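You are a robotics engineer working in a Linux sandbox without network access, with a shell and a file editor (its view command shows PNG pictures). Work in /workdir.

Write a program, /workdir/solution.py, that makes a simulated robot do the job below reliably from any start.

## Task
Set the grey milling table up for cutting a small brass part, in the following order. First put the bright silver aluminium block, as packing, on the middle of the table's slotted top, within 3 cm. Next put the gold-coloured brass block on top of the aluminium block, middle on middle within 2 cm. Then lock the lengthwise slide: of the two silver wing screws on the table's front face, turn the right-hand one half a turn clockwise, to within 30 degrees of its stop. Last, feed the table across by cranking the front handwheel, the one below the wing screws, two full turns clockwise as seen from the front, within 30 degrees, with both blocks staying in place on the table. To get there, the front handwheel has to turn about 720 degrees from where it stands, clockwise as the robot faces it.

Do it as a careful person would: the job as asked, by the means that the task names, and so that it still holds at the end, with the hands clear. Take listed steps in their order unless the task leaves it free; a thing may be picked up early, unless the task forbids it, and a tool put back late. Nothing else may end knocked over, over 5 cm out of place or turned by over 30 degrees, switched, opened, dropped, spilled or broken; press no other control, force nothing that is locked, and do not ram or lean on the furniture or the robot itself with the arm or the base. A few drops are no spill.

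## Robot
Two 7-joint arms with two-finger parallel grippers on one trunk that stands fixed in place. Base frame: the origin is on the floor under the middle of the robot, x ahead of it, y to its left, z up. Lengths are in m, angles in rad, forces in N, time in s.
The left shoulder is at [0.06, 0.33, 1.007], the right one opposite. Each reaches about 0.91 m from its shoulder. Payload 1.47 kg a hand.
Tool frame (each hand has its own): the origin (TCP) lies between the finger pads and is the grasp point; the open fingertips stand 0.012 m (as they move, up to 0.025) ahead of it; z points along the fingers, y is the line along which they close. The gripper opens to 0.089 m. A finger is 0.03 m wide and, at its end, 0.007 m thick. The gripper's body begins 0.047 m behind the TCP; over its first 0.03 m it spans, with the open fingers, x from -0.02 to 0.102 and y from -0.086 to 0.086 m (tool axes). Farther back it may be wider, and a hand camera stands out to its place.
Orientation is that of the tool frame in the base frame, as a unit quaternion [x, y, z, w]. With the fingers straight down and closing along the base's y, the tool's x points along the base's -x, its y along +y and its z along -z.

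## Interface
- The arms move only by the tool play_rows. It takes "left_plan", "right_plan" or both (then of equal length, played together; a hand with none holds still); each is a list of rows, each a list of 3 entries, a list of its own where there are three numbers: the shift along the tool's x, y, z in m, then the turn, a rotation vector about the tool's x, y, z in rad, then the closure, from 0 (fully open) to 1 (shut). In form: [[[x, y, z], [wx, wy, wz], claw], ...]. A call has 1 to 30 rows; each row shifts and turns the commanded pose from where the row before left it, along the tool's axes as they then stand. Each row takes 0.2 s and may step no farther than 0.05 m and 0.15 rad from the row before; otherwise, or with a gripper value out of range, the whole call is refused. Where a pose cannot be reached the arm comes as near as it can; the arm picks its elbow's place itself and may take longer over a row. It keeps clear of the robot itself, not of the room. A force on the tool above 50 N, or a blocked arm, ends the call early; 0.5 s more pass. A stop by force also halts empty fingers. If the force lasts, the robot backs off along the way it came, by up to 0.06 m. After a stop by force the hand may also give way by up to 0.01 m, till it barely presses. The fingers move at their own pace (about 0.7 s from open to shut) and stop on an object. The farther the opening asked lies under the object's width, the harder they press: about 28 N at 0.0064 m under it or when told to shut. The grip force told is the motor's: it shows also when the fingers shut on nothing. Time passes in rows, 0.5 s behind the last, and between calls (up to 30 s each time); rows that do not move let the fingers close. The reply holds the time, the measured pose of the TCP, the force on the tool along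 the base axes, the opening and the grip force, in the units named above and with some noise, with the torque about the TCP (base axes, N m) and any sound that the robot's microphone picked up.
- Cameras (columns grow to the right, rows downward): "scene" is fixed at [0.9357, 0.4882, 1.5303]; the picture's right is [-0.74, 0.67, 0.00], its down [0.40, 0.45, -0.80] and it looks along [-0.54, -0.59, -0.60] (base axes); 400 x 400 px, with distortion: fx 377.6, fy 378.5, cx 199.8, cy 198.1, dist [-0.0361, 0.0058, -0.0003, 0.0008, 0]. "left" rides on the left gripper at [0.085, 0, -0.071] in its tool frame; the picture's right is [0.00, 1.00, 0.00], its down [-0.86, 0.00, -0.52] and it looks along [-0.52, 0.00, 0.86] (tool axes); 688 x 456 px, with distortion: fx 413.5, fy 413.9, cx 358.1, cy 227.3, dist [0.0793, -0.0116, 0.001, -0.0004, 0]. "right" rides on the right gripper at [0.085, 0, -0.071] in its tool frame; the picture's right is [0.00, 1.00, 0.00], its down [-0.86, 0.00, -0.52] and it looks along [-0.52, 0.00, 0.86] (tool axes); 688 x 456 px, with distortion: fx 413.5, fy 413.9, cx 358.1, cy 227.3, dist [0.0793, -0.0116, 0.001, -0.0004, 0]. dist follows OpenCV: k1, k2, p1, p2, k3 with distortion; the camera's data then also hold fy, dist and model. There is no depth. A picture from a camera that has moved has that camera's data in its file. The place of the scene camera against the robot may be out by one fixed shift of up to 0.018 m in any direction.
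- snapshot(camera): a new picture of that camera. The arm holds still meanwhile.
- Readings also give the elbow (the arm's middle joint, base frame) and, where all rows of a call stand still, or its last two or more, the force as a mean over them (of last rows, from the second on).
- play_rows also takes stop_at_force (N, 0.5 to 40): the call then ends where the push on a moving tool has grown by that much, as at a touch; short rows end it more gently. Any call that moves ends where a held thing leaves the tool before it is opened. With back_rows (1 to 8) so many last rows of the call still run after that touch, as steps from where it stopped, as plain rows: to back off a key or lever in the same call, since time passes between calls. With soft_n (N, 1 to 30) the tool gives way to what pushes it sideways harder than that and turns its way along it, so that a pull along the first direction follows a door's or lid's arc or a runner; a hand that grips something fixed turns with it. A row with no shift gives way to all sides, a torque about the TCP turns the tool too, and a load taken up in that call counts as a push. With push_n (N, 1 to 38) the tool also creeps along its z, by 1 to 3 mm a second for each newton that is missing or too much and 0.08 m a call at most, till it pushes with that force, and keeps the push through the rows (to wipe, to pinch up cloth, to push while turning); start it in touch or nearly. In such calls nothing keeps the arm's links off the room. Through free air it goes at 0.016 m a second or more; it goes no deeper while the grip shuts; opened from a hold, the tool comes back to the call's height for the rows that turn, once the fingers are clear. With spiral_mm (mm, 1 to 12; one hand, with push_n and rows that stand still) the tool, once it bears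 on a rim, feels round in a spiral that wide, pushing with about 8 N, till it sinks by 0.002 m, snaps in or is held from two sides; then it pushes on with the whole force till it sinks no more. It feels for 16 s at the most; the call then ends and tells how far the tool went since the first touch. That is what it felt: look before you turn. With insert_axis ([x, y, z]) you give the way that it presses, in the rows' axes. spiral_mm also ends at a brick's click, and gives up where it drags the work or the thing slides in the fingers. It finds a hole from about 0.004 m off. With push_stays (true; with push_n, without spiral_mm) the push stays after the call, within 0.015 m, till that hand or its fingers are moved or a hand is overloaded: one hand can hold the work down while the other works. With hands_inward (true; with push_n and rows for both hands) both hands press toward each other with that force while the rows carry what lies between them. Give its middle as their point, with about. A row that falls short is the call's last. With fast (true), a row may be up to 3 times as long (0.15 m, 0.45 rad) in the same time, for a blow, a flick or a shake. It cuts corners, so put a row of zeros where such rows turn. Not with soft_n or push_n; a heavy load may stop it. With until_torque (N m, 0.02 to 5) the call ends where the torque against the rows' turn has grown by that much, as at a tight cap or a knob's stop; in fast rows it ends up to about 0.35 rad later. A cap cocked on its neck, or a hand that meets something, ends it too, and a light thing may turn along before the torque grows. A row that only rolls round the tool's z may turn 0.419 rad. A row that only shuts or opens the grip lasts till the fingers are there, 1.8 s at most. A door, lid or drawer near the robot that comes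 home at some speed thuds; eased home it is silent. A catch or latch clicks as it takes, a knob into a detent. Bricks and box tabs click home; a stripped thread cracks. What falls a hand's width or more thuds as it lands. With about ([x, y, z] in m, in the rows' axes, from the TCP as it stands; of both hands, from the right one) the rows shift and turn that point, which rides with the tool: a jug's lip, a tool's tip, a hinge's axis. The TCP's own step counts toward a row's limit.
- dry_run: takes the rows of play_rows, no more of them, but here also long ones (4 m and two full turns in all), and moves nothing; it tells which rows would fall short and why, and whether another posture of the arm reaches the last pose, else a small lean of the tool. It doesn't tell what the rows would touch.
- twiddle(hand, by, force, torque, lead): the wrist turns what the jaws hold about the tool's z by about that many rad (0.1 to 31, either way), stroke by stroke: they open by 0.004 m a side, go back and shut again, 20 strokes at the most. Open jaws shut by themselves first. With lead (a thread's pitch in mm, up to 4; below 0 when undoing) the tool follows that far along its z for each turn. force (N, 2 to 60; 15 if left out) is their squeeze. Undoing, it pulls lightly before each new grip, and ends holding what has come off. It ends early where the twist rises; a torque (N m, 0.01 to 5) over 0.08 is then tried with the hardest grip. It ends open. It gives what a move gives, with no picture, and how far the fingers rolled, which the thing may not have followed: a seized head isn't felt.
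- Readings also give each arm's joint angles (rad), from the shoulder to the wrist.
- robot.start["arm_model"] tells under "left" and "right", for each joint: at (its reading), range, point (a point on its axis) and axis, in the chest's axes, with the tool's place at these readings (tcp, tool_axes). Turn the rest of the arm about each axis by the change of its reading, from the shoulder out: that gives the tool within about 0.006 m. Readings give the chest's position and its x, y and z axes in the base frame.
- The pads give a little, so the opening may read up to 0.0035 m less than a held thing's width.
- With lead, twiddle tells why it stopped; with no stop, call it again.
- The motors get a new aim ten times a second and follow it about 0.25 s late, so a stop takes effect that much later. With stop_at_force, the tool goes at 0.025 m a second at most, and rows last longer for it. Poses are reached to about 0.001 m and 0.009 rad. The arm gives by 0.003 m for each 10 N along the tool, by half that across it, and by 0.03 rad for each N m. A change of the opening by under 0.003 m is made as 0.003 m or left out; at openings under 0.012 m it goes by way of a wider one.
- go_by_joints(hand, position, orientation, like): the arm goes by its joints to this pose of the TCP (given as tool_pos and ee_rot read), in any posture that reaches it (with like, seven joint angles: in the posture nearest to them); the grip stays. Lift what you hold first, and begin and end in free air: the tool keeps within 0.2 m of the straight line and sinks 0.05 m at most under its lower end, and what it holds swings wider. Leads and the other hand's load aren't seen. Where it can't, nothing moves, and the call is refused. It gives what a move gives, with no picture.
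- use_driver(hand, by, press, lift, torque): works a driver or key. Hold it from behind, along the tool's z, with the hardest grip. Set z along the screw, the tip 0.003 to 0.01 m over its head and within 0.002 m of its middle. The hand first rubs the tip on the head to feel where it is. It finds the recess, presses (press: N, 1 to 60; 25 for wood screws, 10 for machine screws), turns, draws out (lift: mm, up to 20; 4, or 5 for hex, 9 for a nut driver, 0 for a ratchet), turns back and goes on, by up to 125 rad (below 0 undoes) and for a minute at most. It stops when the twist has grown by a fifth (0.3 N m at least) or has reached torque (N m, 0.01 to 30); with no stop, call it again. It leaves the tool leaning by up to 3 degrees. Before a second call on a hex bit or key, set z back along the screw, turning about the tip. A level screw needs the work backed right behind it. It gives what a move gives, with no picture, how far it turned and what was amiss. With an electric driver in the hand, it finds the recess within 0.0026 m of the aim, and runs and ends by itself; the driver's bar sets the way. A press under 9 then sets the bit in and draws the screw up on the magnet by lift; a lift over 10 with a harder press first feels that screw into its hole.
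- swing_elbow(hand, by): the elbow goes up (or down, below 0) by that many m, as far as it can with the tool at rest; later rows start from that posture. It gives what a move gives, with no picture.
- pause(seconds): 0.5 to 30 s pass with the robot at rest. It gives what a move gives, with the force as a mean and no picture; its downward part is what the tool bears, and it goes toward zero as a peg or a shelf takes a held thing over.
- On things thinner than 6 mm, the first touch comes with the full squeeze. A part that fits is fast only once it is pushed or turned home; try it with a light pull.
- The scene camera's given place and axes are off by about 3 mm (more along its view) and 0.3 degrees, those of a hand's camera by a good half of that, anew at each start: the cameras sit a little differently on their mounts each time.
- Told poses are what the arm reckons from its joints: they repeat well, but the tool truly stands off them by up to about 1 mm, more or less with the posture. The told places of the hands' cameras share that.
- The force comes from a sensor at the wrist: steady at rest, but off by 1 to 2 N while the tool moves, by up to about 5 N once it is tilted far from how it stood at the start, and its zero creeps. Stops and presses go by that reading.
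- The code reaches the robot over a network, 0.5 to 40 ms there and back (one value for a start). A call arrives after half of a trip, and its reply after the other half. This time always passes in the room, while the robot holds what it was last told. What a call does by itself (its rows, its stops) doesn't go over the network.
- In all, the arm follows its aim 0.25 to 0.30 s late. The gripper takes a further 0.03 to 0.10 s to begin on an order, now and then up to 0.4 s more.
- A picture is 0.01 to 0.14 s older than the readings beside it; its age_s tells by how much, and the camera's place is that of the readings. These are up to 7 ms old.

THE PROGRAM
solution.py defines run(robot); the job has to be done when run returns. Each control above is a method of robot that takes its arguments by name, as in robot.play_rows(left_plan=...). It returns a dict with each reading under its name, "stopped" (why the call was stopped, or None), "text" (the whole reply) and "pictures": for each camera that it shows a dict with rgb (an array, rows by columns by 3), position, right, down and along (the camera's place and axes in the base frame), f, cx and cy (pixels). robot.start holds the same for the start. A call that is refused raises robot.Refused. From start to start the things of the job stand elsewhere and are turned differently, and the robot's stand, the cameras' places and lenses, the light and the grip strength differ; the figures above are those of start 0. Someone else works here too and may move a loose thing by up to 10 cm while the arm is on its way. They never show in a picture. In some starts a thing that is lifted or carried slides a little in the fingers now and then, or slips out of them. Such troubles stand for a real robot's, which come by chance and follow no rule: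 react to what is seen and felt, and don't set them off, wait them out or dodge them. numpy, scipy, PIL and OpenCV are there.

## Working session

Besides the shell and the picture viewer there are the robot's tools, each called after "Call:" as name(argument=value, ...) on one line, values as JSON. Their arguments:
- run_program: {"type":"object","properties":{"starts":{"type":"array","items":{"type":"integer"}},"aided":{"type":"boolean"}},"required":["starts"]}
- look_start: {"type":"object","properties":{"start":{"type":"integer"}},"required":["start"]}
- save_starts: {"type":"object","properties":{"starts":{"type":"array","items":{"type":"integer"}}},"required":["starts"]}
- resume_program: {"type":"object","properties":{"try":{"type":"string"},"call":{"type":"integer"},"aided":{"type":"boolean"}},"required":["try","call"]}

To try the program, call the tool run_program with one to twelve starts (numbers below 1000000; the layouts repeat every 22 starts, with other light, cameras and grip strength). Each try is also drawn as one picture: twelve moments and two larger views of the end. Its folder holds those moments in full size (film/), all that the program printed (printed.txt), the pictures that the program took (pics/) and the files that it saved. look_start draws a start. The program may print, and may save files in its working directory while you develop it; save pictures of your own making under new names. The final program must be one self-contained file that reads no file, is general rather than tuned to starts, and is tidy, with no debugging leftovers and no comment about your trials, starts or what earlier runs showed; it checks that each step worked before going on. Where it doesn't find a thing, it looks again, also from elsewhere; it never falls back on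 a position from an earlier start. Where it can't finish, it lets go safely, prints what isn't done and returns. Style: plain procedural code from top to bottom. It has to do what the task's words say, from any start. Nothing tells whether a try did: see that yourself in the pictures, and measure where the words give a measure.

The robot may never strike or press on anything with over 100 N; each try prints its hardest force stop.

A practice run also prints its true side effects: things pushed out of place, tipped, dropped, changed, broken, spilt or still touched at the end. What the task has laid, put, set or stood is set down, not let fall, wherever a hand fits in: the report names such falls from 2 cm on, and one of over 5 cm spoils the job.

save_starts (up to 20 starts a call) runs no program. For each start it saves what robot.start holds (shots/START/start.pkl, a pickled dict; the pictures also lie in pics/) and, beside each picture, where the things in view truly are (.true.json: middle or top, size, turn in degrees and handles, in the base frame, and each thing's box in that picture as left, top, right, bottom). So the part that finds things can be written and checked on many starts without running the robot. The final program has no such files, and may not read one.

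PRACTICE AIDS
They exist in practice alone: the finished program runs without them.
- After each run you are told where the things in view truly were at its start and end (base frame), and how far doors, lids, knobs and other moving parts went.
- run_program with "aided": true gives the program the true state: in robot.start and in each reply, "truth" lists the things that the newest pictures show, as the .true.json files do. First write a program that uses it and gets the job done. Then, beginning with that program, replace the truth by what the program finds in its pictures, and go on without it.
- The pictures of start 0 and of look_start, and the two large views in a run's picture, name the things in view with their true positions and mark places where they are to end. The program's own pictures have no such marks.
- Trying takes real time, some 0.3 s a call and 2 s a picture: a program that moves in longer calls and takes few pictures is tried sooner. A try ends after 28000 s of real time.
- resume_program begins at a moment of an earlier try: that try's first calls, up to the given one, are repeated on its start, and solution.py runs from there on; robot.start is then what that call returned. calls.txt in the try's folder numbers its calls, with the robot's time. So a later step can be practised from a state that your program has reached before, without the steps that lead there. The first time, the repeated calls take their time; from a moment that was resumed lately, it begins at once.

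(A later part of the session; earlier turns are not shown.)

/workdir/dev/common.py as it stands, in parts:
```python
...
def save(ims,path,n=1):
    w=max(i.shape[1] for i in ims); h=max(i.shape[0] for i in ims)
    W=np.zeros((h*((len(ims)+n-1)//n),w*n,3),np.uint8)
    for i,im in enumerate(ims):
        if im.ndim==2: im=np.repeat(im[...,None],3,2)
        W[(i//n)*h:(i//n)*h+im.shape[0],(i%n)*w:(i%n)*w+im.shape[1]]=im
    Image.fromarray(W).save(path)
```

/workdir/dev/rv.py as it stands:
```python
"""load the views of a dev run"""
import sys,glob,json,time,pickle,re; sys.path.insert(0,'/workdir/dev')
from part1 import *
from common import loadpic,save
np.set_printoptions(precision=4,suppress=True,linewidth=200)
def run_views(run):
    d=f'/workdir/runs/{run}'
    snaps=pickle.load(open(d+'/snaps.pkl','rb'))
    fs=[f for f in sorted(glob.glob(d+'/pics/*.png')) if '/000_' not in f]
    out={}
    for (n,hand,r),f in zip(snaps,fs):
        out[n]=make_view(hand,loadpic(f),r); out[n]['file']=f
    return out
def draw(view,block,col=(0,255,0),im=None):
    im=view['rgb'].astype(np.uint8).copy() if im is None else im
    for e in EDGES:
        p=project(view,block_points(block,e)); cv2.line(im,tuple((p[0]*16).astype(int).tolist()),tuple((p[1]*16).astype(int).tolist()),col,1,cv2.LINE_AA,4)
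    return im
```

Call:
run_program(starts=[101,103,105,107,109,113,118,120])

```text
start 101: the program ran to its end; ended at 208 s after 113 calls; force stops 0; side effects: none; picture: runs/017_start101/film.png
truly, at the start (base frame, m): aluminium block middle [0.526, -0.162, 0.895], turned -162.0 degrees; slotted table top top [0.715, 0.047, 1.012], turned -90.0 degrees; brass block middle [0.502, -0.055, 0.892], turned -90.0 degrees; right wing screw middle [0.614, 0.009, 0.981], turned to 0.0 degrees (shut 0.0, open 180.0); front handwheel middle [0.547, 0.061, 0.946], turned to -0.1 degrees (shut 0.0, open 360.0); front handwheel grip middle [0.504, 0.092, 0.934], turned to 0.0 degrees (shut 0.0, open 360.0); left wing screw middle [0.614, 0.1, 0.981], turned to 0.0 degrees (shut 0.0, open 180.0)
truly, at the end (base frame, m): aluminium block middle [0.72, 0.048, 1.027], turned -150.0 degrees; slotted table top top [0.72, 0.047, 1.012], turned -90.0 degrees; brass block middle [0.718, 0.048, 1.055], turned -60.0 degrees; right wing screw middle [0.619, 0.009, 0.981], turned to 165.4 degrees (shut 0.0, open 180.0); front handwheel middle [0.547, 0.062, 0.946], turned to 718.6 degrees (shut 0.0, open 360.0); small engine muffler middle [0.515, -0.482, 0.903], turned -118.0 degrees; flange nut middle [0.539, 0.45, 0.89], turned 77.0 degrees; short clamp bolt middle [0.542, 0.466, 0.891], turned 77.0 degrees; short bolt's clamp plate middle [0.56, 0.482, 0.892], slid to 0.011 (shut 0.0, open 0.066); digital caliper middle [0.561, 0.403, 0.884], turned -156.0 degrees; steel bush middle [0.51, -0.26, 0.895], turned -90.0 degrees; thread tape spool middle [0.8, 0.534, 1.175], turned -90.0 degrees; small plastic bag middle [0.606, 0.591, 0.883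]
truly, parts that move: right wing screw turns from 0 (shut) to 180 (open) degrees: 0 at the start, 0 to 165.4 on the way, 165.4 at the end; front handwheel turns from 0 (shut) to 360 (open) degrees: -0.1 at the start, -0.5 to 718.6 on the way, 718.6 at the end; front handwheel grip turns from 0 (shut) to 360 (open) degrees: 0 at the start, -1.3 to 717.9 on the way, 717.9 at the end; left wing screw turns from 0 (shut) to 180 (open) degrees: 0 at the start, 0 to 0 on the way, 0 at the end; short bolt's clamp plate slides from 0 (shut) to 66 (open) mm: 11 at the start, 11 to 11 on the way, 11 at the end; long bolt's clamp plate slides from 0 (shut) to 76 (open) mm: 31.5 at the start, 31.5 to 32.8 on the way, 32.8 at the end; caliper slider slides from 0 (shut) to 150 (open) mm: 0 at the start, 0 to 0 on the way, 0 at the end; end handwheel turns from 0 (shut) to 360 (open) degrees: 0 at the start, 0 to 0.1 on the way, 0.1 at the end
Blocks stacked: aluminium 1 mm off the table's middle, brass 2 mm off the aluminium's.
Right wing screw turned by 170 degrees.
Front wheel turned by 718 degrees.
Blocks stacked: aluminium 1 mm off the table's middle, brass 1 mm off the aluminium's.

start 103: the program ran to its end; ended at 200 s after 105 calls; force stops 0; side effects: none; picture: runs/017_start103/film.png
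truly, at the start (base frame, m): aluminium block middle [0.51, -0.15, 0.895], turned -90.0 degrees; slotted table top top [0.715, 0.047, 1.012], turned -90.0 degrees; brass block middle [0.532, -0.069, 0.892], turned -90.0 degrees; right wing screw middle [0.614, 0.009, 0.981], turned to 0.0 degrees (shut 0.0, open 180.0); front handwheel middle [0.547, 0.061, 0.946], turned to -0.1 degrees (shut 0.0, open 360.0); front handwheel grip middle [0.504, 0.092, 0.934], turned to 0.0 degrees (shut 0.0, open 360.0); left wing screw middle [0.614, 0.1, 0.981], turned to 0.0 degrees (shut 0.0, open 180.0); steel bush middle [0.51, -0.26, 0.895], turned -90.0 degrees; nylon offcut middle [0.531, 0.392, 0.881], turned -65.0 degrees; flange nut middle [0.62, 0.348, 0.895], turned -70.0 degrees; slotted table middle [0.715, 0.039, 0.995], slid to -0.0 (shut -0.095, open 0.115); digital caliper middle [0.561, 0.403, 0.884], turned -156.0 degrees; long bolt's clamp plate middle [0.63, 0.351, 0.898], slid to 0.0315 (shut 0.0, open 0.076); long board middle [0.638, 0.004, 0.897], turned -90.0 degrees; long clamp bolt middle [0.627, 0.35, 0.896], turned -70.0 degrees; saddle middle [0.714, 0.056, 0.966], slid to -0.0 (shut -0.025, open 0.075)
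truly, at the end (base frame, m): aluminium block middle [0.72, 0.048, 1.027], turned -60.0 degrees; brass block middle [0.72, 0.048, 1.055], turned -60.0 degrees; right wing screw middle [0.619, 0.01, 0.981], turned to 165.4 degrees (shut 0.0, open 180.0); front handwheel middle [0.547, 0.062, 0.946], turned to 721.1 degrees (shut 0.0, open 360.0); small engine muffler middle [0.515, -0.482, 0.903], turned -118.0 degrees; digital caliper middle [0.561, 0.403, 0.884], turned -156.0 degrees; steel bush middle [0.51, -0.26, 0.895], turned -90.0 degrees; long clamp bolt middle [0.627, 0.35, 0.896], turned -70.0 degrees
truly, parts that move: right wing screw turns from 0 (shut) to 180 (open) degrees: 0 at the start, 0 to 165.4 on the way, 165.4 at the end; front handwheel turns from 0 (shut) to 360 (open) degrees: -0.1 at the start, -0.1 to 721.1 on the way, 721.1 at the end; front handwheel grip turns from 0 (shut) to 360 (open) degrees: 0 at the start, -0.7 to 718.8 on the way, 718.8 at the end; left wing screw turns from 0 (shut) to 180 (open) degrees: 0 at the start, 0 to 0 on the way, 0 at the end; slotted table slides from -95 (shut) to 115 (open) mm: -0 at the start, -0 to -0 on the way, -0 at the end; long bolt's clamp plate slides from 0 (shut) to 76 (open) mm: 31.5 at the start, 31.5 to 32.5 on the way, 32.5 at the end; saddle slides from -25 (shut) to 75 (open) mm: -0 at the start, -0 to 6 on the way, 6 at the end; short bolt's clamp plate slides from 0 (shut) to 66 (open) mm: 11 at the start, 11 to 11 on the way, 11 at the end
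Blocks stacked: aluminium 1 mm off the table's middle, brass 2 mm off the aluminium's.
Right wing screw turned by 166 degrees.
Front wheel turned by 721 degrees.
Blocks stacked: aluminium 2 mm off the table's middle, brass 2 mm off the aluminium's.

start 105: the program ran to its end; ended at 216 s after 114 calls; force stops 0; side effects: none; picture: runs/017_start105/film.png
truly, at the start (base frame, m): aluminium block middle [0.551, -0.098, 0.895], turned -60.0 degrees; slotted table top top [0.765, 0.097, 1.012], turned -90.0 degrees; brass block middle [0.554, -0.021, 0.892], turned -90.0 degrees; right wing screw middle [0.664, 0.059, 0.981], turned to 0.0 degrees (shut 0.0, open 180.0); front handwheel middle [0.597, 0.111, 0.946], turned to -0.1 degrees (shut 0.0, open 360.0); front handwheel grip middle [0.554, 0.142, 0.934], turned to 0.0 degrees (shut 0.0, open 360.0); steel bush middle [0.56, -0.21, 0.895], turned -90.0 degrees; left wing screw middle [0.664, 0.15, 0.981], turned to 0.0 degrees (shut 0.0, open 180.0)
truly, at the end (base frame, m): aluminium block middle [0.77, 0.097, 1.027], turned -59.0 degrees; slotted table top top [0.77, 0.097, 1.012], turned -90.0 degrees; brass block middle [0.768, 0.098, 1.055], turned -58.0 degrees; right wing screw middle [0.669, 0.059, 0.981], turned to 164.4 degrees (shut 0.0, open 180.0); front handwheel middle [0.597, 0.111, 0.946], turned to 718.5 degrees (shut 0.0, open 360.0); small engine muffler middle [0.565, -0.432, 0.903], turned -118.0 degrees; flange nut middle [0.589, 0.5, 0.89], turned 77.0 degrees; short clamp bolt middle [0.593, 0.516, 0.891], turned 77.0 degrees; short bolt's clamp plate middle [0.61, 0.531, 0.892], slid to 0.011 (shut 0.0, open 0.066); digital caliper middle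 [0.611, 0.453, 0.884], turned -156.0 degrees; front handwheel grip middle [0.554, 0.141, 0.933], turned to 716.6 degrees (shut 0.0, open 360.0)
truly, parts that move: right wing screw turns from 0 (shut) to 180 (open) degrees: 0 at the start, 0 to 164.4 on the way, 164.4 at the end; front handwheel turns from 0 (shut) to 360 (open) degrees: -0.1 at the start, -0.8 to 718.5 on the way, 718.5 at the end; front handwheel grip turns from 0 (shut) to 360 (open) degrees: 0 at the start, -1.9 to 716.6 on the way, 716.6 at the end; left wing screw turns from 0 (shut) to 180 (open) degrees: 0 at the start, 0 to 0 on the way, 0 at the end; short bolt's clamp plate slides from 0 (shut) to 66 (open) mm: 11 at the start, 11 to 11 on the way, 11 at the end; long bolt's clamp plate slides from 0 (shut) to 76 (open) mm: 31.5 at the start, 31.5 to 32.9 on the way, 32.9 at the end; end handwheel turns from 0 (shut) to 360 (open) degrees: 0 at the start, 0 to 0.1 on the way, 0.1 at the end; slotted table slides from -95 (shut) to 115 (open) mm: -0 at the start, -0 to -0 on the way, -0 at the end
Blocks stacked: aluminium 1 mm off the table's middle, brass 3 mm off the aluminium's.
Right wing screw turned by 165 degrees.
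Front wheel turned by 718 degrees.
Blocks stacked: aluminium 1 mm off the table's middle, brass 2 mm off the aluminium's.

start 107: the program ran to its end; ended at 202 s after 109 calls; force stops 0; side effects: none; picture: runs/017_start107/film.png
truly, at the start (base frame, m): aluminium block middle [0.51, -0.1, 0.895], turned -90.0 degrees; slotted table top top [0.715, 0.097, 1.012], turned -90.0 degrees; brass block middle [0.503, -0.014, 0.892], turned -90.0 degrees; right wing screw middle [0.614, 0.059, 0.981], turned to 0.0 degrees (shut 0.0, open 180.0); front handwheel middle [0.547, 0.111, 0.946], turned to -0.1 degrees (shut 0.0, open 360.0); front handwheel grip middle [0.504, 0.142, 0.934], turned to 0.0 degrees (shut 0.0, open 360.0); left wing screw middle [0.614, 0.15, 0.981], turned to 0.0 degrees (shut 0.0, open 180.0); steel bush middle [0.51, -0.21, 0.895], turned -90.0 degrees; slotted table middle [0.715, 0.089, 0.995], slid to -0.0 (shut -0.095, open 0.115); nylon offcut middle [0.531, 0.442, 0.881], turned -65.0 degrees; saddle middle [0.714, 0.106, 0.966], slid to -0.0 (shut -0.025, open 0.075); flange nut middle [0.62, 0.398, 0.895], turned -70.0 degrees; long bolt's clamp plate middle [0.63, 0.401, 0.898], slid to 0.0315 (shut 0.0, open 0.076); long clamp bolt middle [0.627, 0.4, 0.896], turned -70.0 degrees; digital caliper middle [0.561, 0.453, 0.884], turned -156.0 degrees
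truly, at the end (base frame, m): aluminium block middle [0.72, 0.097, 1.027], turned -57.0 degrees; slotted table top top [0.721, 0.097, 1.012], turned -90.0 degrees; brass block middle [0.72, 0.099, 1.055], turned -57.0 degrees; right wing screw middle [0.62, 0.059, 0.981], turned to 165.8 degrees (shut 0.0, open 180.0); front handwheel middle [0.547, 0.111, 0.946], turned to 721.8 degrees (shut 0.0, open 360.0); small engine muffler middle [0.515, -0.432, 0.903], turned -118.0 degrees; flange nut middle [0.539, 0.5, 0.89], turned 77.0 degrees; short clamp bolt middle [0.542, 0.516, 0.891], turned 77.0 degrees; digital caliper middle [0.561, 0.453, 0.884], turned -156.0 degrees; short bolt's clamp plate middle [0.56, 0.532, 0.892], slid to 0.011 (shut 0.0, open 0.066); long clamp bolt middle [0.627, 0.4, 0.896], turned -70.0 degrees; front handwheel grip middle [0.504, 0.142, 0.935], turned to 721.2 degrees (shut 0.0, open 360.0); steel bush middle [0.51, -0.21, 0.895], turned -90.0 degrees; caliper slider middle [0.636, 0.475, 0.889], slid to 0.0 (shut 0.0, open 0.15); left wing screw middle [0.62, 0.15, 0.981], turned to 0.0 degrees (shut 0.0, open 180.0)
truly, parts that move: right wing screw turns from 0 (shut) to 180 (open) degrees: 0 at the start, 0 to 165.8 on the way, 165.8 at the end; front handwheel turns from 0 (shut) to 360 (open) degrees: -0.1 at the start, -0.1 to 721.8 on the way, 721.8 at the end; front handwheel grip turns from 0 (shut) to 360 (open) degrees: 0 at the start, -0.1 to 721.2 on the way, 721.2 at the end; left wing screw turns from 0 (shut) to 180 (open) degrees: 0 at the start, 0 to 0 on the way, 0 at the end; slotted table slides from -95 (shut) to 115 (open) mm: -0 at the start, -0 to -0 on the way, -0 at the end; saddle slides from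 -25 (shut) to 75 (open) mm: -0 at the start, -0 to 6 on the way, 6 at the end; long bolt's clamp plate slides from 0 (shut) to 76 (open) mm: 31.5 at the start, 31.5 to 32.8 on the way, 32.8 at the end; short bolt's clamp plate slides from 0 (shut) to 66 (open) mm: 11 at the start, 11 to 11 on the way, 11 at the end
Blocks stacked: aluminium 1 mm off the table's middle, brass 2 mm off the aluminium's.
Right wing screw turned by 168 degrees.
Front wheel turned by 720 degrees.
Blocks stacked: aluminium 1 mm off the table's middle, brass 2 mm off the aluminium's.

start 109: the program ran to its end; ended at 307 s after 157 calls; force stops 0; side effects: none; picture: runs/017_start109/film.png
truly, at the start (base frame, m): aluminium block middle [0.536, -0.183, 0.895], turned -123.0 degrees; slotted table top top [0.715, -0.003, 1.012], turned -90.0 degrees; brass block middle [0.524, -0.108, 0.892], turned -90.0 degrees; right wing screw middle [0.613, -0.041, 0.981], turned to 0.0 degrees (shut 0.0, open 180.0); front handwheel middle [0.547, 0.011, 0.946], turned to -0.1 degrees (shut 0.0, open 360.0); front handwheel grip middle [0.504, 0.042, 0.934], turned to 0.0 degrees (shut 0.0, open 360.0); left wing screw middle [0.614, 0.05, 0.981], turned to 0.0 degrees (shut 0.0, open 180.0); steel bush middle [0.51, -0.31, 0.895], turned -90.0 degrees; nylon offcut middle [0.531, 0.342, 0.881], turned -65.0 degrees; flange nut middle [0.62, 0.298, 0.895], turned -70.0 degrees; digital caliper middle [0.561, 0.353, 0.884], turned -156.0 degrees; long bolt's clamp plate middle [0.63, 0.301, 0.898], slid to 0.0315 (shut 0.0, open 0.076); long clamp bolt middle [0.627, 0.3, 0.896], turned -70.0 degrees; flange nut middle [0.539, 0.4, 0.89], turned 77.0 degrees; slotted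 table middle [0.715, -0.011, 0.995], slid to -0.0 (shut -0.095, open 0.115); long board middle [0.637, -0.046, 0.897], turned -90.0 degrees
truly, at the end (base frame, m): aluminium block middle [0.721, -0.007, 1.027], turned -64.0 degrees; slotted table top top [0.72, -0.003, 1.012], turned -90.0 degrees; brass block middle [0.723, -0.008, 1.054], turned -63.0 degrees; right wing screw middle [0.619, -0.04, 0.981], turned to 165.4 degrees (shut 0.0, open 180.0); front handwheel middle [0.547, 0.012, 0.946], turned to 718.1 degrees (shut 0.0, open 360.0); small engine muffler middle [0.515, -0.532, 0.903], turned -118.0 degrees; steel bush middle [0.51, -0.31, 0.895], turned -90.0 degrees; digital caliper middle [0.561, 0.353, 0.884], turned -156.0 degrees; flange nut middle [0.62, 0.298, 0.895], turned -70.0 degrees; long bolt's clamp plate middle [0.629, 0.301, 0.897], slid to 0.0328 (shut 0.0, open 0.076); long clamp bolt middle [0.627, 0.3, 0.896], turned -70.0 degrees; end handwheel middle [0.72, -0.278, 0.989], turned to 0.1 degrees (shut 0.0, open 360.0)
truly, parts that move: right wing screw turns from 0 (shut) to 180 (open) degrees: 0 at the start, 0 to 165.4 on the way, 165.4 at the end; front handwheel turns from 0 (shut) to 360 (open) degrees: -0.1 at the start, -0.2 to 718.1 on the way, 718.1 at the end; front handwheel grip turns from 0 (shut) to 360 (open) degrees: 0 at the start, 0 to 717.6 on the way, 717.6 at the end; left wing screw turns from 0 (shut) to 180 (open) degrees: 0 at the start, 0 to 0 on the way, 0 at the end; long bolt's clamp plate slides from 0 (shut) to 76 (open) mm: 31.5 at the start, 31.5 to 32.8 on the way, 32.8 at the end; slotted table slides from -95 (shut) to 115 (open) mm: -0 at the start, -0 to -0 on the way, -0 at the end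; short bolt's clamp plate slides from 0 (shut) to 66 (open) mm: 11 at the start, 11 to 11 on the way, 11 at the end; caliper slider slides from 0 (shut) to 150 (open) mm: 0 at the start, 0 to 0 on the way, 0 at the end
Blocks stacked: aluminium 7 mm off the table's middle, brass 2 mm off the aluminium's.
Right wing screw turned by 164 degrees.
Front wheel turned by 716 degrees.
Blocks stacked: aluminium 7 mm off the table's middle, brass 1 mm off the aluminium's.

start 113: the program ran to its end; ended at 215 s after 109 calls; force stops 0; side effects: none; picture: runs/017_start113/film.png
truly, at the start (base frame, m): aluminium block middle [0.51, -0.15, 0.895], turned -90.0 degrees; slotted table top top [0.715, 0.047, 1.012], turned -90.0 degrees; brass block middle [0.504, -0.046, 0.892], turned -90.0 degrees; right wing screw middle [0.614, 0.009, 0.981], turned to 0.0 degrees (shut 0.0, open 180.0); front handwheel middle [0.547, 0.061, 0.946], turned to -0.1 degrees (shut 0.0, open 360.0); front handwheel grip middle [0.504, 0.092, 0.934], turned to 0.0 degrees (shut 0.0, open 360.0); steel bush middle [0.51, -0.26, 0.895], turned -90.0 degrees; left wing screw middle [0.614, 0.1, 0.981], turned to 0.0 degrees (shut 0.0, open 180.0); end handwheel middle [0.714, -0.228, 0.989], turned to 0.0 degrees (shut 0.0, open 360.0); long board middle [0.638, 0.004, 0.897], turned -90.0 degrees; slotted table middle [0.715, 0.039, 0.995], slid to -0.0 (shut -0.095, open 0.115); saddle middle [0.714, 0.055, 0.966], slid to -0.0 (shut -0.025, open 0.075); end handwheel grip middle [0.732, -0.271, 0.962], turned to -0.0 degrees (shut 0.0, open 360.0)
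truly, at the end (base frame, m): aluminium block middle [0.719, 0.045, 1.027], turned -61.0 degrees; brass block middle [0.72, 0.045, 1.055], turned -150.0 degrees; right wing screw middle [0.619, 0.009, 0.981], turned to 164.0 degrees (shut 0.0, open 180.0); front handwheel middle [0.547, 0.061, 0.946], turned to 717.9 degrees (shut 0.0, open 360.0); small engine muffler middle [0.515, -0.482, 0.903], turned -118.0 degrees; steel bush middle [0.51, -0.26, 0.895], turned -90.0 degrees; flange nut middle [0.62, 0.348, 0.895], turned -70.0 degrees; long bolt's clamp plate middle [0.629, 0.351, 0.897], slid to 0.0327 (shut 0.0, open 0.076); long clamp bolt middle [0.627, 0.35, 0.896], turned -70.0 degrees
truly, parts that move: right wing screw turns from 0 (shut) to 180 (open) degrees: 0 at the start, 0 to 164 on the way, 164 at the end; front handwheel turns from 0 (shut) to 360 (open) degrees: -0.1 at the start, -0.7 to 717.9 on the way, 717.9 at the end; front handwheel grip turns from 0 (shut) to 360 (open) degrees: 0 at the start, -1 to 718.8 on the way, 718.8 at the end; left wing screw turns from 0 (shut) to 180 (open) degrees: 0 at the start, 0 to 0 on the way, 0 at the end; end handwheel turns from 0 (shut) to 360 (open) degrees: 0 at the start, 0 to 0.1 on the way, 0.1 at the end; slotted table slides from -95 (shut) to 115 (open) mm: -0 at the start, -0 to -0 on the way, -0 at the end; saddle slides from -25 (shut) to 75 (open) mm: -0 at the start, -0 to 6 on the way, 6 at the end; end handwheel grip turns from 0 (shut) to 360 (open) degrees: -0 at the start, -0 to -0 on the way, -0 at the end
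Blocks stacked: aluminium 2 mm off the table's middle, brass 1 mm off the aluminium's.
Right wing screw turned by 165 degrees.
Front wheel turned by 716 degrees.
Blocks stacked: aluminium 2 mm off the table's middle, brass 0 mm off the aluminium's.

start 118: the program ran to its end; ended at 201 s after 107 calls; force stops 0; side effects: none; picture: runs/017_start118/film.png
truly, at the start (base frame, m): aluminium block middle [0.496, -0.211, 0.895], turned -5.0 degrees; slotted table top top [0.715, -0.003, 1.012], turned -90.0 degrees; brass block middle [0.51, -0.11, 0.892], turned -90.0 degrees; right wing screw middle [0.613, -0.041, 0.981], turned to 0.0 degrees (shut 0.0, open 180.0); front handwheel middle [0.547, 0.011, 0.946], turned to -0.1 degrees (shut 0.0, open 360.0); front handwheel grip middle [0.504, 0.042, 0.934], turned to 0.0 degrees (shut 0.0, open 360.0); left wing screw middle [0.614, 0.05, 0.981], turned to 0.0 degrees (shut 0.0, open 180.0); steel bush middle [0.51, -0.31, 0.895], turned -90.0 degrees; slotted table middle [0.715, -0.011, 0.995], slid to -0.0 (shut -0.095, open 0.115); saddle middle [0.714, 0.005, 0.966], slid to -0.0 (shut -0.025, open 0.075); long board middle [0.637, -0.046, 0.897], turned -90.0 degrees; cross slide table middle [0.693, 0.005, 0.94], turned -90.0 degrees; nylon offcut middle [0.531, 0.342, 0.881], turned -65.0 degrees
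truly, at the end (base frame, m): aluminium block middle [0.72, -0.004, 1.027], turned 27.0 degrees; slotted table top top [0.72, -0.003, 1.012], turned -90.0 degrees; brass block middle [0.719, -0.003, 1.055], turned -64.0 degrees; right wing screw middle [0.619, -0.041, 0.981], turned to 165.9 degrees (shut 0.0, open 180.0); front handwheel middle [0.547, 0.011, 0.946], turned to 719.9 degrees (shut 0.0, open 360.0); small engine muffler middle [0.515, -0.532, 0.903], turned -118.0 degrees; flange nut middle [0.539, 0.4, 0.89], turned 77.0 degrees; short clamp bolt middle [0.543, 0.416, 0.891], turned 77.0 degrees; short bolt's clamp plate middle [0.56, 0.431, 0.892], slid to 0.011 (shut 0.0, open 0.066); steel bush middle [0.51, -0.31, 0.895], turned -90.0 degrees; digital caliper middle [0.561, 0.353, 0.884], turned -156.0 degrees; small plastic bag middle [0.606, 0.541, 0.883]; caliper slider middle [0.636, 0.375, 0.889], slid to 0.0 (shut 0.0, open 0.15); large brass washer middle [0.621, 0.494, 0.881], turned -90.0 degrees; spanner middle [0.678, 0.434, 0.884], turned -22.0 degrees; end handwheel middle [0.72, -0.278, 0.989], turned to 0.1 degrees (shut 0.0, open 360.0)
truly, parts that move: right wing screw turns from 0 (shut) to 180 (open) degrees: 0 at the start, 0 to 165.9 on the way, 165.9 at the end; front handwheel turns from 0 (shut) to 360 (open) degrees: -0.1 at the start, -0.4 to 719.9 on the way, 719.9 at the end; front handwheel grip turns from 0 (shut) to 360 (open) degrees: 0 at the start, -0.6 to 719.6 on the way, 719.5 at the end; left wing screw turns from 0 (shut) to 180 (open) degrees: 0 at the start, 0 to 0 on the way, 0 at the end; slotted table slides from -95 (shut) to 115 (open) mm: -0 at the start, -0 to -0 on the way, -0 at the end; saddle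 slides from -25 (shut) to 75 (open) mm: -0 at the start, -0 to 6 on the way, 6 at the end; short bolt's clamp plate slides from 0 (shut) to 66 (open) mm: 11 at the start, 11 to 11 on the way, 11 at the end; caliper zero key slides from 0 (shut) to 1 (open) mm: -0 at the start, -0 to -0 on the way, -0 at the end
Blocks stacked: aluminium 1 mm off the table's middle, brass 1 mm off the aluminium's.
Right wing screw turned by 165 degrees.
Front wheel turned by 719 degrees.
Blocks stacked: aluminium 1 mm off the table's middle, brass 2 mm off the aluminium's.

start 120: the program ran to its end; ended at 199 s after 109 calls; force stops 0; side effects: none; picture: runs/017_start120/film.png
truly, at the start (base frame, m): aluminium block middle [0.529, -0.217, 0.895], turned 72.0 degrees; slotted table top top [0.715, -0.003, 1.012], turned -90.0 degrees; brass block middle [0.51, -0.11, 0.892], turned -90.0 degrees; right wing screw middle [0.613, -0.041, 0.981], turned to 0.0 degrees (shut 0.0, open 180.0); front handwheel middle [0.547, 0.011, 0.946], turned to -0.1 degrees (shut 0.0, open 360.0); front handwheel grip middle [0.504, 0.042, 0.934], turned to 0.0 degrees (shut 0.0, open 360.0); left wing screw middle [0.614, 0.05, 0.981], turned to 0.0 degrees (shut 0.0, open 180.0); steel bush middle [0.51, -0.31, 0.895], turned -90.0 degrees; slotted table middle [0.715, -0.011, 0.995], slid to -0.0 (shut -0.095, open 0.115); end handwheel middle [0.714, -0.278, 0.989], turned to 0.0 degrees (shut 0.0, open 360.0); nylon offcut middle [0.531, 0.342, 0.881], turned -65.0 degrees; saddle middle [0.714, 0.005, 0.966], slid to -0.0 (shut -0.025, open 0.075)
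truly, at the end (base frame, m): aluminium block middle [0.722, -0.005, 1.027], turned 116.0 degrees; slotted table top top [0.72, -0.003, 1.012], turned -90.0 degrees; brass block middle [0.722, -0.006, 1.054], turned -64.0 degrees; right wing screw middle [0.619, -0.04, 0.981], turned to 164.7 degrees (shut 0.0, open 180.0); front handwheel middle [0.547, 0.012, 0.946], turned to 720.3 degrees (shut 0.0, open 360.0); small engine muffler middle [0.515, -0.532, 0.903], turned -118.0 degrees; flange nut middle [0.539, 0.4, 0.89], turned 77.0 degrees; short clamp bolt middle [0.543, 0.416, 0.891], turned 77.0 degrees; steel bush middle [0.51, -0.31, 0.895], turned -90.0 degrees; short bolt's clamp plate middle [0.56, 0.431, 0.892], slid to 0.011 (shut 0.0, open 0.066); digital caliper middle [0.561, 0.353, 0.884], turned -156.0 degrees; small plastic bag middle [0.606, 0.541, 0.883]; caliper slider middle [0.636, 0.375, 0.889], slid to 0.0 (shut 0.0, open 0.15); large brass washer middle [0.621, 0.494, 0.881], turned -90.0 degrees; pink grinding wheel middle [0.671, 0.579, 0.94], turned to -0.0 degrees (shut 0.0, open 360.0)
truly, parts that move: right wing screw turns from 0 (shut) to 180 (open) degrees: 0 at the start, 0 to 164.7 on the way, 164.7 at the end; front handwheel turns from 0 (shut) to 360 (open) degrees: -0.1 at the start, -0.1 to 720.3 on the way, 720.3 at the end; front handwheel grip turns from 0 (shut) to 360 (open) degrees: 0 at the start, 0 to 719.3 on the way, 719.3 at the end; left wing screw turns from 0 (shut) to 180 (open) degrees: 0 at the start, 0 to 0 on the way, 0 at the end; slotted table slides from -95 (shut) to 115 (open) mm: -0 at the start, -0 to -0 on the way, -0 at the end; end handwheel turns from 0 (shut) to 360 (open) degrees: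 0 at the start, 0 to 0.1 on the way, 0.1 at the end; saddle slides from -25 (shut) to 75 (open) mm: -0 at the start, -0 to 6 on the way, 6 at the end; short bolt's clamp plate slides from 0 (shut) to 66 (open) mm: 11 at the start, 11 to 11 on the way, 11 at the end
Blocks stacked: aluminium 3 mm off the table's middle, brass 2 mm off the aluminium's.
Right wing screw turned by 166 degrees.
Front wheel turned by 719 degrees.
Blocks stacked: aluminium 3 mm off the table's middle, brass 2 mm off the aluminium's.
```

```bash
cd /workdir; python dev/sum.py 017
```

```text
017_start101 q6min 0.3 F- Fa.79 Ha.79 F- Fa.76 Fb.66 Hb.80 Hb.79 Ra.81 Fb.70 Pa.88 w168/0.86 w44/0.82 w158/0.81 c338/0.76 c336/0.77 Fb.70 Pa.89
017_start103 q6min 0.3 Fb.72 Fa.78 Ha.83 F- Fa.81 Fb.72 Hb.81 Ra.85 Fb.70 Pa.80 w171/0.86 w44/0.82 w158/0.83 c337/0.77 c338/0.76 Fb.70 Pa.80
017_start105 q6min 0.2 Fb.62 Fa.87 Ha.86 F- Fa.76 Fb.63 Hb.82 Hb.81 Ra.86 Fb.69 Pa.79 w171/0.86 w40/0.82 w156/0.80 c338/0.76 c336/0.77 Fb.68 Pa.77
017_start107 q6min 0.2 Fb.73 Fa.77 Ha.81 F- Fa.76 Fb.73 Hb.78 Ra.83 Fb.65 Pa.77 w170/0.85 w42/0.83 w158/0.80 c338/0.77 c338/0.77 Fb.65 Pa.73
017_start109 q6min 0.4 Fb.63 Fa.61 Ha.85 Ha.85 F- Fa.68 Fb.64 Hb.79 Ra.84 fit0.74 F- F- F- F- F- Fa.58 H- F- F- F- F- F- Fa.55 H- Fb.56 Pa.73 w176/0.86 <100 stopped in row 7 (left hand): the held thing left the tool; the comman> w176/0.82 w30/0.81 w159/0.79 c339/0.77 c335/0.77 fit0.76 Fb.58 Pa.71
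017_start113 q6min 0.3 Fb.71 Fa.77 Ha.81 F- Fa.77 Fb.71 Hb.75 Ra.81 Fb.62 Pa.81 w171/0.86 w42/0.83 w156/0.81 c339/0.77 c335/0.77 Fb.61 Pa.83
017_start118 q6min 0.4 Fb.72 Fa.80 Ha.78 F- Fa.76 Fb.72 Hb.79 Ra.80 Fb.69 Pa.85 w170/0.86 w44/0.82 w154/0.81 c337/0.77 c336/0.77 Fb.68 Pa.85
017_start120 q6min 0.4 Fb.73 Fa.77 Ha.85 F- Fa.80 Fb.74 Hb.81 Ra.86 Fb.67 Pa.82 w170/0.86 w34/0.80 w156/0.81 c340/0.77 c339/0.77 Fb.65 Pa.77
```

```bash
cd /workdir; grep -n "snap" runs/017_start109/log.txt | awk '{print $1}' | cut -d: -f2 | tr '\n' ' '; echo; sed -n '/^93 /,/^121 /p' runs/017_start109/log.txt | grep -v snap | cut -c1-190; grep fit_machine runs/017_start109/log.txt | sed -n '2,4p'; cd dev; python - <<'E'
from rv import *
ims=[]
for run,ks in (('017_start101',(10,12)),('017_start105',(10,12))):
    V=run_views(run); ims+=[V[k]['rgb'].astype(np.uint8)[:330] for k in ks]
V=run_views('017_start109'); ks=[k for k in V if k>45][:2]; print(ks); ims+=[V[k]['rgb'].astype(np.uint8)[:330] for k in ks]
save(ims,'/workdir/view/m1.png',2)
E
```

```text
4 6 8 10 12 17 19 28 30 32 34 39 43 50 52 54 56 58 60 65 67 69 71 73 75 77 82 84 86 90 92 94 104 106 116 118 129 131 133 135 149 151 154 156 
93 t193.4 l 7 p [0.4773, -0.0191, 1.0261] F [-0.6, 0.4, -0.5] Tx -0.02 w 0.0888 0.0 q [0.8, -0.1, 0.1, 2.4, -1.8, 0.9, 2.3]  
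  > fit_machine  [0.713, -0.0017, 1.0135, -0.1847, 0.0003, 0.0001] [-0.0018, 0.0016, 0.0015, -0.0016, -0.0001, -0.0032] 0.8403 (0.6s)
  > wing_angle  175.5 0.8585 (0.0s)
95 t195.7 l 5 p [0.5708, -0.0326, 1.0201] F [-0.7, 0.2, -0.3] Tx -0.02 w 0.0444 0.0 q [0.7, 0.1, -0.0, 2.0, -1.1, 0.4, 1.6]  
96 t196.4 l 1 p [0.5705, -0.0329, 1.0186] F [-0.8, 0.1, -0.6] Tx -0.02 w 0.0444 0.0 q [0.7, 0.1, -0.0, 2.0, -1.1, 0.4, 1.6]  
97 t197.2 l 1 p [0.5704, -0.0328, 1.0197] F [-0.7, 0.3, -0.7] Tx -0.04 w 0.0444 0.1 q [0.7, 0.1, -0.0, 2.0, -1.1, 0.4, 1.6]  
98 t199.4 l 8 p [0.5927, -0.0352, 0.9992] F [-0.7, 0.3, -0.6] Tx -0.03 w 0.0444 0.1 q [0.7, 0.2, -0.0, 2.0, -1.1, 0.4, 1.6]  
99 t200.8 l 2 p [0.5912, -0.0366, 1.0008] F [-3.6, -0.2, 1.4] Tx -0.07 w 0.0308 24.4 q [0.7, 0.2, -0.0, 2.0, -1.1, 0.4, 1.6]  
100 t203.0 l 25 p [0.5908, -0.0399, 1.0007] F [-1.4, 0.3, 0.3] Tx 0.0 w 0.0 19.6 q [0.7, 0.3, 0.0, 1.9, -1.1, 0.6, 1.5] stopped in row 7 (left hand): the held thing left the tool; the comman
101 t204.2 l 2 p [0.5899, -0.04, 1.0011] F [-2.6, 0.0, 1.2] Tx 0.01 w 0.0076 0.0 q [0.7, 0.2, 0.0, 1.9, -1.1, 0.6, 1.5]  
102 t205.4 l 3 p [0.557, -0.0411, 1.03] F [-0.6, 0.2, -0.9] Tx 0.0 w 0.008 0.1 q [0.7, 0.1, 0.0, 1.9, -1.0, 0.7, 1.4]  
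103 t207.1 l 6 p [0.5115, -0.0723, 1.0377] F [-0.8, 0.6, -0.2] Tx 0.01 w 0.008 0.0 q [1.0, 0.4, 0.1, 1.6, -1.2, 1.4, 1.1]  
105 t209.3 l 7 p [0.4804, -0.0186, 1.0149] F [-0.9, 0.5, -0.7] Tx 0.0 w 0.008 0.0 q [0.9, -0.0, 0.1, 2.3, -1.8, 1.0, 2.3]  
  > wing_angle  175.5 0.8228 (0.0s)
  > fit_machine  [0.7128, -0.0013, 1.0125, -0.4995, 0.0001, -0.0012] [-0.0018, 0.0016, 0.0015, -0.0016, -0.0001, -0.0032] 0.9208 (0.2s)
107 t211.3 l 5 p [0.5705, -0.0324, 1.0189] F [-0.8, 0.2, -0.5] Tx -0.02 w 0.044 0.1 q [0.7, 0.1, -0.1, 2.0, -1.1, 0.4, 1.6]  
108 t212.1 l 1 p [0.5699, -0.0314, 1.0189] F [-0.7, 0.2, -0.6] Tx -0.02 w 0.044 0.1 q [0.7, 0.1, -0.1, 2.0, -1.1, 0.4, 1.6]  
109 t212.9 l 1 p [0.5703, -0.0335, 1.0181] F [-0.5, 0.2, -0.7] Tx -0.03 w 0.044 0.0 q [0.7, 0.1, -0.1, 2.0, -1.1, 0.4, 1.6]  
110 t215.1 l 8 p [0.5916, -0.0357, 0.9981] F [-0.9, 0.3, -0.7] Tx -0.04 w 0.044 0.1 q [0.7, 0.2, -0.1, 2.0, -1.1, 0.4, 1.6]  
111 t216.2 l 2 p [0.5913, -0.037, 0.9985] F [-1.5, -1.1, 1.4] Tx -0.08 w 0.0316 23.9 q [0.7, 0.2, -0.1, 2.0, -1.1, 0.4, 1.6]  
112 t221.8 l 25 p [0.5905, -0.045, 1.0052] F [-11.6, 10.0, 16.2] Tx 0.31 w 0.0076 23.8 q [0.9, 0.5, -0.0, 1.6, -1.1, 1.2, 1.1]  
113 t223.7 l 2 p [0.5905, -0.0451, 1.0038] F [-2.5, -0.3, 0.2] Tx 0.01 w 0.0149 0.0 q [0.9, 0.5, -0.0, 1.6, -1.1, 1.2, 1.1]  
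114 t224.9 l 3 p [0.5584, -0.0682, 1.019] F [-0.5, 0.4, -0.2] Tx 0.01 w 0.0149 0.0 q [1.0, 0.4, 0.0, 1.6, -1.1, 1.3, 1.1]  
115 t226.0 l 2 p [0.5104, -0.0722, 1.0359] F [-0.7, 0.2, 0.0] Tx 0.01 w 0.0149 0.1 q [1.1, 0.4, 0.0, 1.6, -1.1, 1.4, 1.1]  
117 t228.0 l 7 p [0.4799, -0.017, 1.0142] F [-1.0, 0.3, -0.9] Tx 0.0 w 0.0149 0.0 q [1.0, -0.0, -0.0, 2.3, -1.8, 1.0, 2.3]  
  > wing_angle  30.0 0.8056 (0.0s)
  > fit_machine  [0.7146, -0.0018, 1.0115, -0.5257, -0.0006, -0.0015] [-0.0004, 0.0016, 0.0015, -0.0016, -0.0001, -0.0032] 0.8393 (0.2s)
119 t229.7 l 4 p [0.5706, -0.0364, 1.007] F [-1.2, -0.2, -0.8] Tx 0.02 w 0.036 0.0 q [0.8, 0.2, -0.1, 2.0, -1.4, 0.5, 2.0]  
120 t230.5 l 1 p [0.5694, -0.0354, 1.006] F [-0.8, 0.1, -0.7] Tx -0.01 w 0.036 0.0 q [0.8, 0.2, -0.1, 2.0, -1.4, 0.5, 2.0]  
121 t231.2 l 1 p [0.5702, -0.0358, 1.0072] F [-0.7, 0.5, -0.9] Tx -0.06 w 0.036 0.0 q [0.8, 0.2, -0.1, 2.0, -1.4, 0.5, 2.0]  
  > fit_machine  [0.7106, -0.0092, 1.0244, -1.4875, 0.0, 0.0004] [0.0007, 0.0022, -0.0122, 0.0002, -0.0065, -0.0219] 0.9066 (0.5s)
  > fit_machine  [0.71, -0.005, 1.0253, -1.2865, -0.0006, 0.0001] [0.0006, 0.0022, -0.0122, 0.0002, -0.0065, -0.0219] 0.8402 (0.2s)
  > fit_machine  [0.7094, -0.0039, 1.0249, -1.1997, -0.0004, 0.0006] [0.0001, 0.0022, -0.0122, 0.0002, -0.0065, -0.0219] 0.7377 (0.2s)
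[50, 52]
```

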